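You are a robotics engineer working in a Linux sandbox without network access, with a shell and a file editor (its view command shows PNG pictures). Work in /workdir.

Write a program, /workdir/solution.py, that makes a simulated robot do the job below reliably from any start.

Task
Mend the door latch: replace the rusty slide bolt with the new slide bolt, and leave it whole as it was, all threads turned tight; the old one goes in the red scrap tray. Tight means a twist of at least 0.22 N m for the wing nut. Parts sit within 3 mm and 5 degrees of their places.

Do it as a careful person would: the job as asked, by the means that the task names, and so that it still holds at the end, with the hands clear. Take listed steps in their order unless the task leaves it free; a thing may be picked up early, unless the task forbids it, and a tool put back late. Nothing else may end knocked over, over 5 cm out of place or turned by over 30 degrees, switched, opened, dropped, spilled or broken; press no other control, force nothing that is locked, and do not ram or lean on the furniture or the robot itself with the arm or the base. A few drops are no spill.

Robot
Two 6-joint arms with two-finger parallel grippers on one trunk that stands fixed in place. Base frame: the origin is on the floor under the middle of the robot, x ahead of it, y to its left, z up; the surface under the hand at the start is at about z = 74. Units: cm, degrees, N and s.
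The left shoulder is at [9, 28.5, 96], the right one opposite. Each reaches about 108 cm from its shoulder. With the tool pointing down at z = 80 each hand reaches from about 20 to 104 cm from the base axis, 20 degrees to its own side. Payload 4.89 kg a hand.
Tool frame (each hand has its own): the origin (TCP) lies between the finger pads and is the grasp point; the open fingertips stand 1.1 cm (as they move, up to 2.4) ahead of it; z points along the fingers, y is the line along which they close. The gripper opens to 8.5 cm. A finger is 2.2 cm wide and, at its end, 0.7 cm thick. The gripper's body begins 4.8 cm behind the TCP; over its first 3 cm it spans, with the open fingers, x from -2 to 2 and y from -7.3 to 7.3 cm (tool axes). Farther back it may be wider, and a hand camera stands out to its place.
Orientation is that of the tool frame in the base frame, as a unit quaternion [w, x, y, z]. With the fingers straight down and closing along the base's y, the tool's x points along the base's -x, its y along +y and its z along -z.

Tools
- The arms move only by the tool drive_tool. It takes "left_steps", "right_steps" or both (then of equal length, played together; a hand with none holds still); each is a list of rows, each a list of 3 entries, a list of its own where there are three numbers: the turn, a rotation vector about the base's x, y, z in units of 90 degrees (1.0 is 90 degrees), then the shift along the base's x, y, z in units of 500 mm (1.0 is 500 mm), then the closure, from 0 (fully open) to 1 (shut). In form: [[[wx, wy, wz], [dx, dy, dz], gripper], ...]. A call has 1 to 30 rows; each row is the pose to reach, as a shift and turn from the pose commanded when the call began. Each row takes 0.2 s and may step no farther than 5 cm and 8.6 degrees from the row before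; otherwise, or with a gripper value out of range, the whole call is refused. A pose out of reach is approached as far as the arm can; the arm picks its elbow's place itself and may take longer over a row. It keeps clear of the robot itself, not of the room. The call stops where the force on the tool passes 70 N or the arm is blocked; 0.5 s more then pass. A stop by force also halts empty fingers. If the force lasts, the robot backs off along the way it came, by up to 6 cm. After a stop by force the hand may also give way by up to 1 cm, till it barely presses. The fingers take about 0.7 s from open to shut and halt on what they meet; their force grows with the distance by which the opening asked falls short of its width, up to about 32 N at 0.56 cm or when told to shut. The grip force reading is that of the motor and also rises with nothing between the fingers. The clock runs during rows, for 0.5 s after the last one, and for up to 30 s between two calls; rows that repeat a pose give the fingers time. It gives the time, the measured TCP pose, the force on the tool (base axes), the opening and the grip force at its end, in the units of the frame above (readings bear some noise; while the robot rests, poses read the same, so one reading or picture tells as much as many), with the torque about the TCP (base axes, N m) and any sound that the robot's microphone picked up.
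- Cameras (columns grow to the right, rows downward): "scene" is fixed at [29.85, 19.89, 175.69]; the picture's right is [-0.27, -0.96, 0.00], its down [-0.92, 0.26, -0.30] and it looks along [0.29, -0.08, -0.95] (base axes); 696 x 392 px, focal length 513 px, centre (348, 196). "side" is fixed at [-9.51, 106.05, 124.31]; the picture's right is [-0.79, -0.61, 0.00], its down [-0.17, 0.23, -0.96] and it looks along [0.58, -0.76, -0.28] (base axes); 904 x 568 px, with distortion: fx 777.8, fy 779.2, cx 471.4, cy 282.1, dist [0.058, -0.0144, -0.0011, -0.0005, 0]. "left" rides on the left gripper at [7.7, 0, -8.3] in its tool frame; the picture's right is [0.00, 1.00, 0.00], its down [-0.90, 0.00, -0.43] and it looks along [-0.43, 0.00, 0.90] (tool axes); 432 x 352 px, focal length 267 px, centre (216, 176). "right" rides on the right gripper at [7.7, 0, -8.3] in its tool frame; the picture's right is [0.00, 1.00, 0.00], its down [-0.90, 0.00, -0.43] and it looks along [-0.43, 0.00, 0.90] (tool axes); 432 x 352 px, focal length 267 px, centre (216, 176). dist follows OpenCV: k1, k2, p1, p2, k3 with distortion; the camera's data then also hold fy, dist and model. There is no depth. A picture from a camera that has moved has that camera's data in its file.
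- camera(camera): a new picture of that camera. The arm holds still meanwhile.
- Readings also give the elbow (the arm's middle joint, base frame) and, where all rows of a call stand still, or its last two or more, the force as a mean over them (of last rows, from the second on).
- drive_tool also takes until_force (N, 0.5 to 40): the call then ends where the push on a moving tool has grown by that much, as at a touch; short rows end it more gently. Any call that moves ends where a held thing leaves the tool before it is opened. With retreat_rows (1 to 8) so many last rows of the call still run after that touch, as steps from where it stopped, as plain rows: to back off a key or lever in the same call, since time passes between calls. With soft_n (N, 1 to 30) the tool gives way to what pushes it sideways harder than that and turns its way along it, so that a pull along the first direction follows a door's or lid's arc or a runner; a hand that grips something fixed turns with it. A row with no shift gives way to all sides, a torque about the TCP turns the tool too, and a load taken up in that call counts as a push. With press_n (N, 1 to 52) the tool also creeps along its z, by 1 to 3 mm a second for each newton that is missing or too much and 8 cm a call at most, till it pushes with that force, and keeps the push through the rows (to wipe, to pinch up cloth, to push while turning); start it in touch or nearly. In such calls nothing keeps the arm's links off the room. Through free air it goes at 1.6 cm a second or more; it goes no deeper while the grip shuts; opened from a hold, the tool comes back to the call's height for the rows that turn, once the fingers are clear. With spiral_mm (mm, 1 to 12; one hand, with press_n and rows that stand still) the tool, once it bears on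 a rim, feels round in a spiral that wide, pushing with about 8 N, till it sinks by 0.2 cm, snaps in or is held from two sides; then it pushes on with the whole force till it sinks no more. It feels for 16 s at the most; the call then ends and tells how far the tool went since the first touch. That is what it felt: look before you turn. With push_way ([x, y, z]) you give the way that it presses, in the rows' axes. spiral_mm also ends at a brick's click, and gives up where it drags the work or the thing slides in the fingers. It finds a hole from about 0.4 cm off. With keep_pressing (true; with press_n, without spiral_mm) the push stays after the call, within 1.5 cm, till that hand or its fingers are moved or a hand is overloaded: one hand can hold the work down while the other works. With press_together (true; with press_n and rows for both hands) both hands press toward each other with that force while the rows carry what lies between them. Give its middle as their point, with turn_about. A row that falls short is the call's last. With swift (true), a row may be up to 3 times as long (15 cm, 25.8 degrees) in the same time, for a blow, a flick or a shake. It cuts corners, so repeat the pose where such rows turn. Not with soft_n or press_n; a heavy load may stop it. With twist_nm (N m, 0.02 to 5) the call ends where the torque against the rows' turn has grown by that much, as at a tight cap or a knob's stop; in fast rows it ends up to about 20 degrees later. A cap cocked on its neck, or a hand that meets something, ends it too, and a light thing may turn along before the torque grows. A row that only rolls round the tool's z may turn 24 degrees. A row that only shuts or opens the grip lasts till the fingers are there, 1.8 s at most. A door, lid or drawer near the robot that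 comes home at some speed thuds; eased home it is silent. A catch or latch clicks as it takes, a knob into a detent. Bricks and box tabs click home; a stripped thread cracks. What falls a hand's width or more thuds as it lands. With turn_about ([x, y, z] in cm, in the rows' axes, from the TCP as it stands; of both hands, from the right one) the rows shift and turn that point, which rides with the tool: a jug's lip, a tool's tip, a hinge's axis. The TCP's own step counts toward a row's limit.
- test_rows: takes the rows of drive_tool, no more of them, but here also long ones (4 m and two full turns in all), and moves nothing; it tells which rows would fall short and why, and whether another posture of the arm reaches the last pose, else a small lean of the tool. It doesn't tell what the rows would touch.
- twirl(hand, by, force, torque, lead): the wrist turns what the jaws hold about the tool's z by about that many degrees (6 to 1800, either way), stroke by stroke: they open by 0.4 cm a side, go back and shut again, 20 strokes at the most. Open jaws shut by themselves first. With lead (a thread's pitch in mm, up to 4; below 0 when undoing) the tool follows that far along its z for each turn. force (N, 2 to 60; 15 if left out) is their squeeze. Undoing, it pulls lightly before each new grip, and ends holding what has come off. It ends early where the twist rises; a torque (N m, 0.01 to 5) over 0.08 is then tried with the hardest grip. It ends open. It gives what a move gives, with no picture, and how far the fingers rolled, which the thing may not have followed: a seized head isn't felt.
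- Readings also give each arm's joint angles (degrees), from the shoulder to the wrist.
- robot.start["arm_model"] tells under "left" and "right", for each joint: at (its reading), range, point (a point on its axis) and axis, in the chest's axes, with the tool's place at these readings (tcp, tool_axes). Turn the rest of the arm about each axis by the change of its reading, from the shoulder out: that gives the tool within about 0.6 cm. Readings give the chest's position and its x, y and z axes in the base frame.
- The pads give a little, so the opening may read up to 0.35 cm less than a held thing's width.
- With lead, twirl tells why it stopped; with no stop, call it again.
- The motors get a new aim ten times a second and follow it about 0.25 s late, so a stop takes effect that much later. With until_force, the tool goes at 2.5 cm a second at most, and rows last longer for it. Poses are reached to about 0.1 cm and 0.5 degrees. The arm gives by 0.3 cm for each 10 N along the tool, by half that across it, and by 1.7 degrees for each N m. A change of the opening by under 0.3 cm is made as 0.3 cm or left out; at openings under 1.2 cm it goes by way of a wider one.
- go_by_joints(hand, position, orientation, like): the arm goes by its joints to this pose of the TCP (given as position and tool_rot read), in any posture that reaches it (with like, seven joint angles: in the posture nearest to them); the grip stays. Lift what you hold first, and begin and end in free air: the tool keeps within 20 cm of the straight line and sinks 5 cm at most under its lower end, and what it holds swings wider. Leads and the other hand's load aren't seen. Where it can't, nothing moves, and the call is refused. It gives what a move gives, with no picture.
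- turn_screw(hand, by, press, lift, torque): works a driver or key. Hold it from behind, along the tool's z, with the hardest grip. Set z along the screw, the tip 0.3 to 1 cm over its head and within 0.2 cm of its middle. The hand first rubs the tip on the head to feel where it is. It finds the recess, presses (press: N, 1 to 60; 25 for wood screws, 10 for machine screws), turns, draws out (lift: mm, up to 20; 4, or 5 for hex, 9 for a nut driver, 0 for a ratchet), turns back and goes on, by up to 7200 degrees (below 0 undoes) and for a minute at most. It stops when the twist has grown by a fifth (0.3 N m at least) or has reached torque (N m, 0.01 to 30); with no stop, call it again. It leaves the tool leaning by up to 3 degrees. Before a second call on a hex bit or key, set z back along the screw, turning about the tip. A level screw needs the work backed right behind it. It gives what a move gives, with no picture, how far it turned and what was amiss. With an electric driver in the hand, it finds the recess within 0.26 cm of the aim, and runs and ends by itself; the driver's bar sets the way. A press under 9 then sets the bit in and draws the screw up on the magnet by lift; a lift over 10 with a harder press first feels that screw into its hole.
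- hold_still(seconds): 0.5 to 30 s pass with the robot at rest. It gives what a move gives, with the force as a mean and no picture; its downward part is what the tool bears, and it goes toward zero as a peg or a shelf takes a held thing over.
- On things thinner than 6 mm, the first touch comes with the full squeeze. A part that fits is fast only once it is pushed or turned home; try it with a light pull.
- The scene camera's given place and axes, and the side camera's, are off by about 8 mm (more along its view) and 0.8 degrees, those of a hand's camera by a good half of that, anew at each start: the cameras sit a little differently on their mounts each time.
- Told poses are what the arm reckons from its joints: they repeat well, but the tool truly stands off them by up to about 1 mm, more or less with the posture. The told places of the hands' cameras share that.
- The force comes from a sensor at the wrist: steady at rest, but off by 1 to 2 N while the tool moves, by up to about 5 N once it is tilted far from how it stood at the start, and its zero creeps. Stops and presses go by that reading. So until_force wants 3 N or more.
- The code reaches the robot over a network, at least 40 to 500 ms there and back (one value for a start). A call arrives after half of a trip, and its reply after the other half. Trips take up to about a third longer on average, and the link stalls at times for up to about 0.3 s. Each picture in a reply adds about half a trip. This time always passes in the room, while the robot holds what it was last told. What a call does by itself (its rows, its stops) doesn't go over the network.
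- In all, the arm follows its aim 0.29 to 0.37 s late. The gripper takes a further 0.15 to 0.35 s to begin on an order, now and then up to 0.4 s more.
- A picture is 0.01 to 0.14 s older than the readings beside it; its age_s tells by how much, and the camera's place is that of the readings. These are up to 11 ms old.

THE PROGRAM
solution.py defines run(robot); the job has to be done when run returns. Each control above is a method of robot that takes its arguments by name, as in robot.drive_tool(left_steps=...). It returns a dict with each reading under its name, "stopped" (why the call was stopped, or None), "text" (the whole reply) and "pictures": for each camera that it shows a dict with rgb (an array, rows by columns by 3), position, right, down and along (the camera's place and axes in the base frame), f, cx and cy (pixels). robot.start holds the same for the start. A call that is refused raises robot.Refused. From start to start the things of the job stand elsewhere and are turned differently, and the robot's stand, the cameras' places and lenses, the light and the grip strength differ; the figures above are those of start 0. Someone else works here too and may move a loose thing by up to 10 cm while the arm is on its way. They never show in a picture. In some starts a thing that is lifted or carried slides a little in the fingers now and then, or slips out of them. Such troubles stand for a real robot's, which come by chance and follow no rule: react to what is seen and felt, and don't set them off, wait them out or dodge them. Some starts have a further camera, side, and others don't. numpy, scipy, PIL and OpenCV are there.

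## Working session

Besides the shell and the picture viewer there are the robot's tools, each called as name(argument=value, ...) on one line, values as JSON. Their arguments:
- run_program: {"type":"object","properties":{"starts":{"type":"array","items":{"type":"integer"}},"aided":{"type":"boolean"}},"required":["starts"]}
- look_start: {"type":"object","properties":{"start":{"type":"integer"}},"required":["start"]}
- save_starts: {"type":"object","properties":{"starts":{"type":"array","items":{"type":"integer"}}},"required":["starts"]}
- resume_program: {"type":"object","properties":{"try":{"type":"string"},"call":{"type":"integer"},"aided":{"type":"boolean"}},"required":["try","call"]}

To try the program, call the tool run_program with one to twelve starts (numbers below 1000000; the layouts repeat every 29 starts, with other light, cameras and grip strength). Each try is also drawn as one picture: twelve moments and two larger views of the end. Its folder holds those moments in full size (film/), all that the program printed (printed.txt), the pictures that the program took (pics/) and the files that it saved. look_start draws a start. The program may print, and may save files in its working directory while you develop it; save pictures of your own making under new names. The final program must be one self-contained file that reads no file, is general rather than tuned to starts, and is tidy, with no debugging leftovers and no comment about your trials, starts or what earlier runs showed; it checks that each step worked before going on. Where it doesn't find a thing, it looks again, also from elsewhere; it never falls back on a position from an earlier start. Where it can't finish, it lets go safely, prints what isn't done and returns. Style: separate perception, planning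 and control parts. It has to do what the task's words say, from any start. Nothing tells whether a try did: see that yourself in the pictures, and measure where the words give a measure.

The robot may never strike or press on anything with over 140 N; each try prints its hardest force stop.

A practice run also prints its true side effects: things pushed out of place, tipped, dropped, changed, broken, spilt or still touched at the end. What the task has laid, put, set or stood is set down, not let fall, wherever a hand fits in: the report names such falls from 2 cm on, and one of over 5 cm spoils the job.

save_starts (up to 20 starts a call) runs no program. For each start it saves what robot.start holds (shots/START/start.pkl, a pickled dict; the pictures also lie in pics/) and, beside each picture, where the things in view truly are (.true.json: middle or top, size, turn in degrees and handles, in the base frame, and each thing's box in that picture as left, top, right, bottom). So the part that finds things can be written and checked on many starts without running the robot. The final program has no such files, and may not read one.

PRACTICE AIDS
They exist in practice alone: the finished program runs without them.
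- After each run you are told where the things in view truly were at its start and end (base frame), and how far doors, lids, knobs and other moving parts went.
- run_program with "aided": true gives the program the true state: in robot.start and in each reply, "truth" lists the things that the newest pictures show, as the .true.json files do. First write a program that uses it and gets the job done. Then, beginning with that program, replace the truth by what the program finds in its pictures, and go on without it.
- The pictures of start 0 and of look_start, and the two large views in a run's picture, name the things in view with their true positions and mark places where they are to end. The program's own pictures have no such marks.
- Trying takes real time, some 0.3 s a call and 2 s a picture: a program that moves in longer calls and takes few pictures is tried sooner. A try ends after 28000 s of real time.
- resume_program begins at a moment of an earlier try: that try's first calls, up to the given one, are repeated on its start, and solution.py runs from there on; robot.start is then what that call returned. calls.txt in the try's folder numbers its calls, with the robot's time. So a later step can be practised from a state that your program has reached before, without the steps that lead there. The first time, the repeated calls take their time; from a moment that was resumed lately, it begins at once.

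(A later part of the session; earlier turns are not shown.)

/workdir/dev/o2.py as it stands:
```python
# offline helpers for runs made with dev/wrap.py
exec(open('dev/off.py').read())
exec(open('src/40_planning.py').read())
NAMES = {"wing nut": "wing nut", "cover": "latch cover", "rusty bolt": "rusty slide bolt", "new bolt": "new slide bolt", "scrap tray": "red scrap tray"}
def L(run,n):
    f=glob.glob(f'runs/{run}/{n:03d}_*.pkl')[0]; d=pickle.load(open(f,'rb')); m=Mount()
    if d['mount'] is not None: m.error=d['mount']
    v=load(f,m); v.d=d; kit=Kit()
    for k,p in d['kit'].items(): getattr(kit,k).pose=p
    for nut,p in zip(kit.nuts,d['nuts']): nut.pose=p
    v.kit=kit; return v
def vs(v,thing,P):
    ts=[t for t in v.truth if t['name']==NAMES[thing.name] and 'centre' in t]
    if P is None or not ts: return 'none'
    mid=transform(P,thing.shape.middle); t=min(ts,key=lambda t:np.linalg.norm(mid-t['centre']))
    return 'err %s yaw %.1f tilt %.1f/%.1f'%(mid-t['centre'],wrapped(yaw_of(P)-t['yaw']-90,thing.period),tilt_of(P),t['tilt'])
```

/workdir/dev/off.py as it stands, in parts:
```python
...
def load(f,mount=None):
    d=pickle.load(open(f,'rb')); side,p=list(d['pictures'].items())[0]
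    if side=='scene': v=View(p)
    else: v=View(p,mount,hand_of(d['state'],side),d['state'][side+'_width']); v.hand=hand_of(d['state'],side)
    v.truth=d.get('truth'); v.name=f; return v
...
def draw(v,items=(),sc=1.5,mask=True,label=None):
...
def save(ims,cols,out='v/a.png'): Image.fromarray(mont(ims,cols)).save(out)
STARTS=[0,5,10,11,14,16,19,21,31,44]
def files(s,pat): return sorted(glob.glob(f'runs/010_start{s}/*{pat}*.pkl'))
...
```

resume_program(try="013_start123", call=128)

```text
start 123: the program ran to its end; ended at 227 s after 3 calls; force stops 0; side effects: latch nut0 is still touched; picture: runs/014_start123/film.png
truly, at the start (base frame, cm): new slide bolt middle [60.8, 23.3, 76.0], turned -167.0 degrees; latch cover middle [69.5, 5.0, 78.7], turned -90.0 degrees; wing nut middle [65.1, 5.0, 78.8], turned -90.0 degrees; wing nut middle [73.9, 5.0, 78.8], turned -90.0 degrees; rusty slide bolt middle [69.5, 5.8, 78.6], turned -90.0 degrees; red scrap tray top [70.5, -22.5, 74.4], turned -90.0 degrees; red scrap tray middle [70.5, -22.5, 75.5], turned -90.0 degrees
truly, at the end (base frame, cm): new slide bolt middle [60.8, 23.3, 76.0], turned -167.0 degrees; latch cover middle [69.5, 5.0, 78.8], turned -90.0 degrees; wing nut middle [65.1, 5.0, 79.5], turned 112.0 degrees; wing nut middle [73.9, 5.0, 78.8], turned -90.0 degrees; rusty slide bolt middle [69.5, 5.8, 78.6], turned -90.0 degrees; red scrap tray top [70.5, -22.5, 74.4], turned -90.0 degrees; red scrap tray middle [70.5, -22.5, 75.5], turned -90.0 degrees; leaflet middle [97.6, 18.9, 87.3], turned -90.0 degrees
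start [65.    5.07 81.19] y-70.3 t0.1 w1.67 [-2.5 -1.2  0.7] [21.0, 39.3, 0.0, 87.5, 126.7, 90.1, -49.3] None
0 [64.96  5.17 81.18] y-27.1 t0.5 w2.24 [-1.8  0.5  0.3] [20.8, 39.3, 0.0, 87.4, 126.3, 89.9, -6.3] None
1 [63.87  4.86 80.99] y19.8 t1.1 w3.61 [-32.3  -4.3   0. ] [21.3, 38.9, 0.0, 88.3, 126.1, 89.6, 41.1] None
2 [64.01  3.46 81.23] y89.5 t2.7 w0.00 [-5.3 -4.2  0.3] [21.6, 39.2, 0.0, 87.5, 126.2, 87.4, 111.2] stopped in row 3 (left hand): the held thing left the tool; the commanded pose is now the measured one
```

```bash
cd /workdir; awk '/^\[255 /{f=1} f{print} /^\[287 /{exit}' runs/013_start123/log.txt | grep -v "best_fit\|pic \|travel" | cut -c1-165 | sed 's/ cpu.*//'; echo; awk '/^\[110 /{f=1} f{print} /^\[117 /{exit}' runs/013_start111/log.txt | cut -c1-165 | sed 's/ cpu.*//'; echo; grep -h "on_thread\b.*h4\|undo None" runs/013_start1{00,02,03,06,08,09}/log.txt | awk '{print $3,$4,$5}' | sort | uniq -c
```

```text
[255 418]      l turn<undo 7  (63.99 3.41 81.18 y89.4 t2.0) w0.00 F [-3.8 -2.7  0.8] M [-0.03  0.06  0.03] stopped in row 7 (left hand): the held thing left the tool
[256 420]      l feel<on_thread 4 {'until_force': 4} (63.95 3.40 81.40 y89.4 t1.6) w0.00 F [-2.3 -2.1 -1.1] M [-0.02 -0.01  0.02]  
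[257 421]      l on_thread<undo 1  (63.98 3.37 81.26 y89.4 t1.6) w0.00 F [-3.1 -2.5  3. ] M [ 0.   -0.06  0.02]  
[257 421] on_thread True h4.58
[258 426]      l grip_again<undo 12  (64.66 3.10 81.39 y-90.8 t2.2) w0.57 F [ 17.3 -11.7   0.8] M [-0.19 -0.46 -0.41]  
[258 426] undo raised Setback('the wing nut is not between the fingers')
[258 426] pick raised Setback('the wing nut is not between the fingers')
[259 429]      l set_opening<let_go 3  (64.87 3.11 81.39 y-91.5 t1.9) w2.47 F [-0.6 -0.1  0.6] M [ 0.01 -0.08  0.01]  
[260 431]      l let_go<bring 3  (64.05 3.45 85.18 y-90.2 t1.6) w2.47 F [-0.4 -0.6  0.5] M [ 0.08 -0.06  0.  ]  
[269 439] recognise wing nut (65.02 5.10 78.42 y-2.2 t1.2)
[269 439] locate wing nut (65.02 5.10 78.42 y-2.2 t1.2) err [-0.1   0.09 -0.02] yaw -0.2 truetilt 0.0
[271 439] plan Spot wing nut -> ('(0.00 0.00 2.72 y90.0 t0.0)', '(-14.00 -14.00 0.00 y0.0 t0.0)')
[274 445]      l move<pick 2  (64.99 5.09 84.18 y87.7 t0.1) w3.23 F [-0.5 -0.6  1.1] M [ 0.08 -0.06  0.02]  
[275 447]      l feel<pick 8 {'until_force': 5} (64.98 5.10 81.17 y87.7 t0.1) w3.23 F [-0.1 -0.6  1.1] M [ 0.09 -0.02  0.02]  
[276 449]      l set_opening<pick 3  (65.01 5.10 81.18 y87.2 t0.2) w1.67 F [ 1.5 -0.9  1.5] M [ 0.11 -0.09  0.03]  
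[277 450]      l turn<undo 1  (65.01 5.10 81.18 y89.8 t0.3) w1.67 F [-0.2 -0.4  1. ] M [ 0.05 -0.07 -0.01]  
[278 455]      l grip_again<undo 12  (65.02 5.10 81.13 y-90.0 t0.2) w1.67 F [ 0.1 -0.5  0.9] M [ 0.06 -0.06  0.01]  
[279 458]      l turn<undo 8  (65.02 4.96 81.20 y90.2 t0.0) w1.67 F [ 0.  -4.5  2.2] M [ 0.   -0.07 -0.02]  
[280 463]      l grip_again<undo 12  (65.03 5.08 81.21 y-90.2 t0.2) w1.67 F [ 0.4 -0.4  1.2] M [ 0.05 -0.12  0.01]  
[281 465]      l turn<undo 8  (65.01 5.00 81.23 y90.2 t0.4) w1.67 F [ 0.6 -4.7  0.9] M [-0.04 -0.05  0.01]  
[282 467]      l feel<on_thread 4 {'until_force': 4} (64.99 5.03 81.56 y90.3 t0.4) w1.67 F [ 0.6 -3.9 -1. ] M [-0.03 -0.05  0.01]  
[283 468]      l on_thread<undo 1  (65.00 5.02 81.25 y90.2 t0.4) w1.67 F [ 0.7 -4.1  1.1] M [-0.04 -0.01  0.03]  
[283 468] on_thread False h4.55
[283 468] undo None h4.55
[283 468] pick wing nut held (0.00 0.00 -2.72 y-90.0 t0.0) err [-0.1  -0.09  0.09] yaw -1.8 truetilt 1.0
[284 470]      l feel<carry 6 {'until_force': 14} (65.01 5.12 84.16 y90.0 t0.2) w1.67 F [-0.3 -0.6  0.1] M [ 0.09 -0.05  0.01]  
[285 474]      l move<carry 13  (55.38 -8.88 79.10 y90.0 t0.2) w1.67 F [0.2 0.  0.4] M [-0.01  0.03  0.02]  
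[286 474] pose_in_hand wing nut 0.71 (55.37 -8.88 76.61 y0.5 t0.2) expected (55.38 -8.89 76.38 y0.0 t0.2) err [-0.13 -0.08  0.27] yaw -0.5 truetilt 1.0
[287 475]      l move<put 2  (55.46 -8.92 79.11 y89.5 t0.2) w1.67 F [ 0.  -0.3  0.4] M [0.04 0.01 0.03]  

[110 208]      l feel<on_thread 4 {'until_force': 4} (70.24 0.04 81.38 y90.2 t0.6) w1.68 F [-2.7  4.9 -1.1] M [ 0.1   0.12 -0.01]  
[111 210]      l on_thread<undo 1  (70.18 0.07 81.19 y90.2 t0.5) w1.65 F [-0.8  3.2 -0.1] M [ 0.05  0.04 -0.01]  
[111 210] on_thread True h4.53
[112 215]      l grip_again<undo 12  (70.24 -0.07 81.17 y-90.0 t0.2) w1.59 F [-0.7  0.1  0. ] M [-0.02  0.03 -0.01]  
[113 217]      l turn<undo 8  (70.19 0.06 81.20 y90.3 t0.2) w1.59 F [-3.4  3.3  0.7] M [ 0.07  0.07 -0.03]  
[114 219]      l feel<on_thread 4 {'until_force': 4} (70.22 0.01 81.53 y90.2 t0.2) w1.59 F [-0.4  2.5 -1.6] M [ 0.07  0.07 -0.01]  
[115 220]      l on_thread<undo 1  (70.18 0.02 81.25 y90.2 t0.1) w1.59 F [-2.2  3.9  0.4] M [ 0.1   0.07 -0.01]  
[115 220] on_thread False h4.60
[115 220] undo None h4.60
[115 220] pick wing nut held (0.00 0.00 -2.72 y-90.0 t0.0) err [ 0.08  0.02 -0.01] yaw -23.8 truetilt 0.0
[116 222]      l feel<carry 6 {'until_force': 14} (70.27 -0.11 84.14 y90.0 t0.3) w0.00 F [ 0.2 -0.2 -0.3] M [ 0.    0.02 -0.02] stopped in row 6 (left hand): the hel
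[116 222] put raised Setback('it slipped out of the fingers')
[117 224]      l set_opening<let_go 3  (70.27 -0.11 84.14 y90.0 t0.3) w2.49 F [ 0.1  0.  -0.2] M [-0.02  0.01 -0.03]  

     12 on_thread False h4.53
      6 on_thread True h4.44
     12 undo None h4.53
```

```bash
cd /workdir; grep -h "on_thread True\|on_thread False\|start True\|start False" runs/01[23]_start*/log.txt | awk '{print $3,$4,$5}' | sort | uniq -c; grep -h "start<fasten" runs/01[23]_start*/log.txt | awk '{print $5,$NF=="" ? "":"",$11,$13}' | sort | uniq -c | head -20; grep -h "start<fasten" runs/01[23]_start*/log.txt | grep stopped | cut -c1-200; grep -h "pick wing nut" runs/01[23]_start*/log.txt | grep "0.00 0.00 -2.72" | sed 's/.*yaw//' | awk '{printf "%s ",$1}'; echo; grep "pic\b.*put\|pose_in_hand wing" runs/013_start113/log.txt | head -6 | cut -c1-170
cat > /tmp/t.py <<'E'
exec(open('dev/o2.py').read())
for s in STARTS:
    for f in files(s,'end'):
        d=pickle.load(open(f,'rb'))
        print(s,[(t['centre'],t['tilt']) for t in d['truth'] if t['name']=='wing nut' and t['tilt']>3])
ims=[]
for f in sorted(glob.glob('runs/013_start113/*put*.pkl'))[:3]+sorted(glob.glob('runs/013_start111/*confirm*.pkl'))[-2:]:
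    v=L(f.split('/')[1],int(f.split('/')[-1][:3])); ims.append(draw(v,[],1.3,False))
save(ims,3)
E
python3 /tmp/t.py
```

```text
     28 on_thread False h4.53
      2 on_thread False h4.55
      1 on_thread False h4.56
      1 on_thread False h4.59
      1 on_thread False h4.60
     20 on_thread True h4.44
      2 on_thread True h4.53
      1 on_thread True h4.58
     20 start True h4.44
      1 25  y-89.7 w1.68
      1 25  y-89.9 w1.66
      1 25  y-89.9 w1.67
      3 25  y-89.9 w1.68
      1 30  y-57.4 w1.65
      1 30  y-57.6 w1.65
      1 30  y-57.8 w1.65
      1 30  y-58.0 w1.64
      1 30  y-58.5 w1.65
      1 30  y-59.5 w1.63
      1 30  y-59.7 w1.63
      1 30  y-59.9 w1.63
      1 30  y-60.3 w1.60
      1 30  y-60.5 w1.59
      1 30  y-60.7 w1.60
      1 30  y-60.7 w1.61
      1 30  y-60.8 w1.61
      1 30  y-61.8 w1.59
[514 1022]      r start<fasten 30 {'twist_nm': 0.3} (73.87 -4.99 81.14 y-60.5 t0.5) w1.59 F [ 0.5  0.4 -0.4] M [ 0.    0.1  -0.06] stopped in row 6 (right hand): the torque grew by the amount stops so
[343 658]      r start<fasten 30 {'twist_nm': 0.3} (70.06 -9.97 81.23 y-58.5 t0.1) w1.65 F [-1.   0.   0.9] M [-0.13 -0.13 -0.18] stopped in row 6 (right hand): the torque grew by the amount 
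[425 850]      r start<fasten 30 {'twist_nm': 0.3} (78.85 -9.94 81.18 y-57.6 t0.2) w1.65 F [-0.5  1.2  0.6] M [-0.17 -0.08 -0.39] stopped in row 6 (right hand): the torque grew by the amount 
[354 633]      l start<fasten 30 {'twist_nm': 0.3} (70.16 4.94 81.19 y-57.8 t0.2) w1.65 F [-1.2  0.  -0.4] M [-0.04 -0.18 -0.09] stopped in row 6 (left hand): the torque grew by the amount  
[436 816]      l start<fasten 30 {'twist_nm': 0.3} (78.95 4.95 81.15 y-57.4 t0.1) w1.65 F [-0.3 -1.1  0.1] M [ 0.05  0.01 -0.13] stopped in row 6 (left hand): the torque grew by the amount  
[339 557]      l start<fasten 30 {'twist_nm': 0.3} (60.08 10.07 81.20 y-58.0 t0.3) w1.64 F [0.2 1.4 0. ] M [-0.07  0.01 -0.08] stopped in row 6 (left hand): the torque grew by the amount  
[370 638]      r start<fasten 30 {'twist_nm': 0.3} (60.05 -4.99 81.15 y-59.5 t0.4) w1.63 F [0.5 1.6 0.2] M [-0.16  0.02 -0.1 ] stopped in row 6 (right hand): the torque grew by the amount 
[453 769]      l start<fasten 30 {'twist_nm': 0.3} (65.18 9.96 81.21 y-60.7 t0.6) w1.61 F [-0.5  0.5  0.7] M [ 0.07 -0.04 -0.05] stopped in row 6 (left hand): the torque grew by the amount  
[535 955]      l start<fasten 30 {'twist_nm': 0.3} (73.97 9.95 81.24 y-60.8 t1.3) w1.61 F [-1.6  1.2  1. ] M [ 0.   -0.08 -0.07] stopped in row 6 (left hand): the torque grew by the amount  
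[428 849]      r start<fasten 30 {'twist_nm': 0.3} (68.88 -5.00 81.19 y-61.8 t0.8) w1.59 F [-1.1  0.9  0.9] M [ 0.04 -0.02 -0.03] stopped in row 6 (right hand): the torque grew by the amount 
[362 634]      r start<fasten 30 {'twist_nm': 0.3} (65.04 -5.05 81.15 y-60.3 t0.3) w1.60 F [-0.6  1.   0.7] M [ 0.07  0.01 -0.07] stopped in row 6 (right hand): the torque grew by the amount 
[442 807]      r start<fasten 30 {'twist_nm': 0.3} (73.86 -5.03 81.26 y-60.7 t0.4) w1.60 F [-0.6  1.1  0.7] M [ 0.08  0.   -0.1 ] stopped in row 6 (right hand): the torque grew by the amount 
[527 888]      l start<fasten 30 {'twist_nm': 0.3} (65.02 5.02 81.18 y-59.9 t0.5) w1.63 F [-0.1 -0.5 -0.1] M [-0.01 -0.09 -0.02] stopped in row 6 (left hand): the torque grew by the amount  
[610 1070]      l start<fasten 30 {'twist_nm': 0.3} (73.83 5.01 81.15 y-59.7 t0.3) w1.63 F [-0.7  0.1  0.4] M [ 0.07  0.   -0.01] stopped in row 6 (left hand): the torque grew by the amount  
4.2 3.8 -2.3 -0.8 -1.2 0.7 1.2 1.2 5.1 7.0 -4.2 -4.8 -10.8 -4.5 -6.2 -5.0 -4.0 -3.0 -23.8 -25.2 -22.6 -2.0 0.7 8.2 5.9 -5.7 -6.0 -5.3 -22.8 -23.0 -23.0 -1.8 -2.9 
[115 215]    pic 022_put_l.pkl
[115 215] pose_in_hand wing nut 0.37 (55.67 -4.11 76.51 y5.2 t0.1) expected (55.64 -4.10 76.37 y0.2 t0.1) err [ 0.07 -0.    0.17] yaw -19.8 truetilt 0.0 cpu 0.8
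[176 370]    pic 028_put_l.pkl
[176 370] pose_in_hand wing nut 0.52 (48.69 -6.20 74.91 y18.2 t1.0) expected (48.61 -5.09 76.42 y0.3 t0.2) err [ 0.19 -1.22 -1.63] yaw -4.8 truetilt 0.0 cpu 0.8
[180 377]    pic 029_put_l.pkl
[180 377] pose_in_hand wing nut 0.61 (48.61 -5.07 74.51 y0.5 t8.9) expected (48.64 -5.08 74.07 y0.2 t0.3) err [-0.17 -1.05 -1.24] yaw -4.5 truetilt 1.0 cpu 0.8
0 [([62.2, 9.9, 77.6], 90), ([73.1, 5.8, 79.1], 75)]
0 [([62.2, 9.9, 77.6], 90), ([73.1, 5.8, 79.1], 75)]
5 [([52.1, -11.0, 74.8], 90)]
5 [([52.1, -11.0, 74.8], 90)]
10 []
10 []
11 [([76.4, 13.8, 79.6], 13), ([83.6, 1.6, 77.1], 90)]
11 [([76.4, 13.8, 79.6], 13), ([83.6, 1.6, 77.1], 90)]
14 []
14 []
16 [([76.5, 1.6, 77.4], 90)]
16 [([76.5, 1.6, 77.4], 90)]
19 [([79.8, 6.5, 78.5], 90)]
19 [([79.8, 6.5, 78.5], 90)]
21 [([53.1, 7.6, 75.2], 11)]
21 [([53.1, 7.6, 75.2], 11)]
31 []
31 []
44 []
44 []
```

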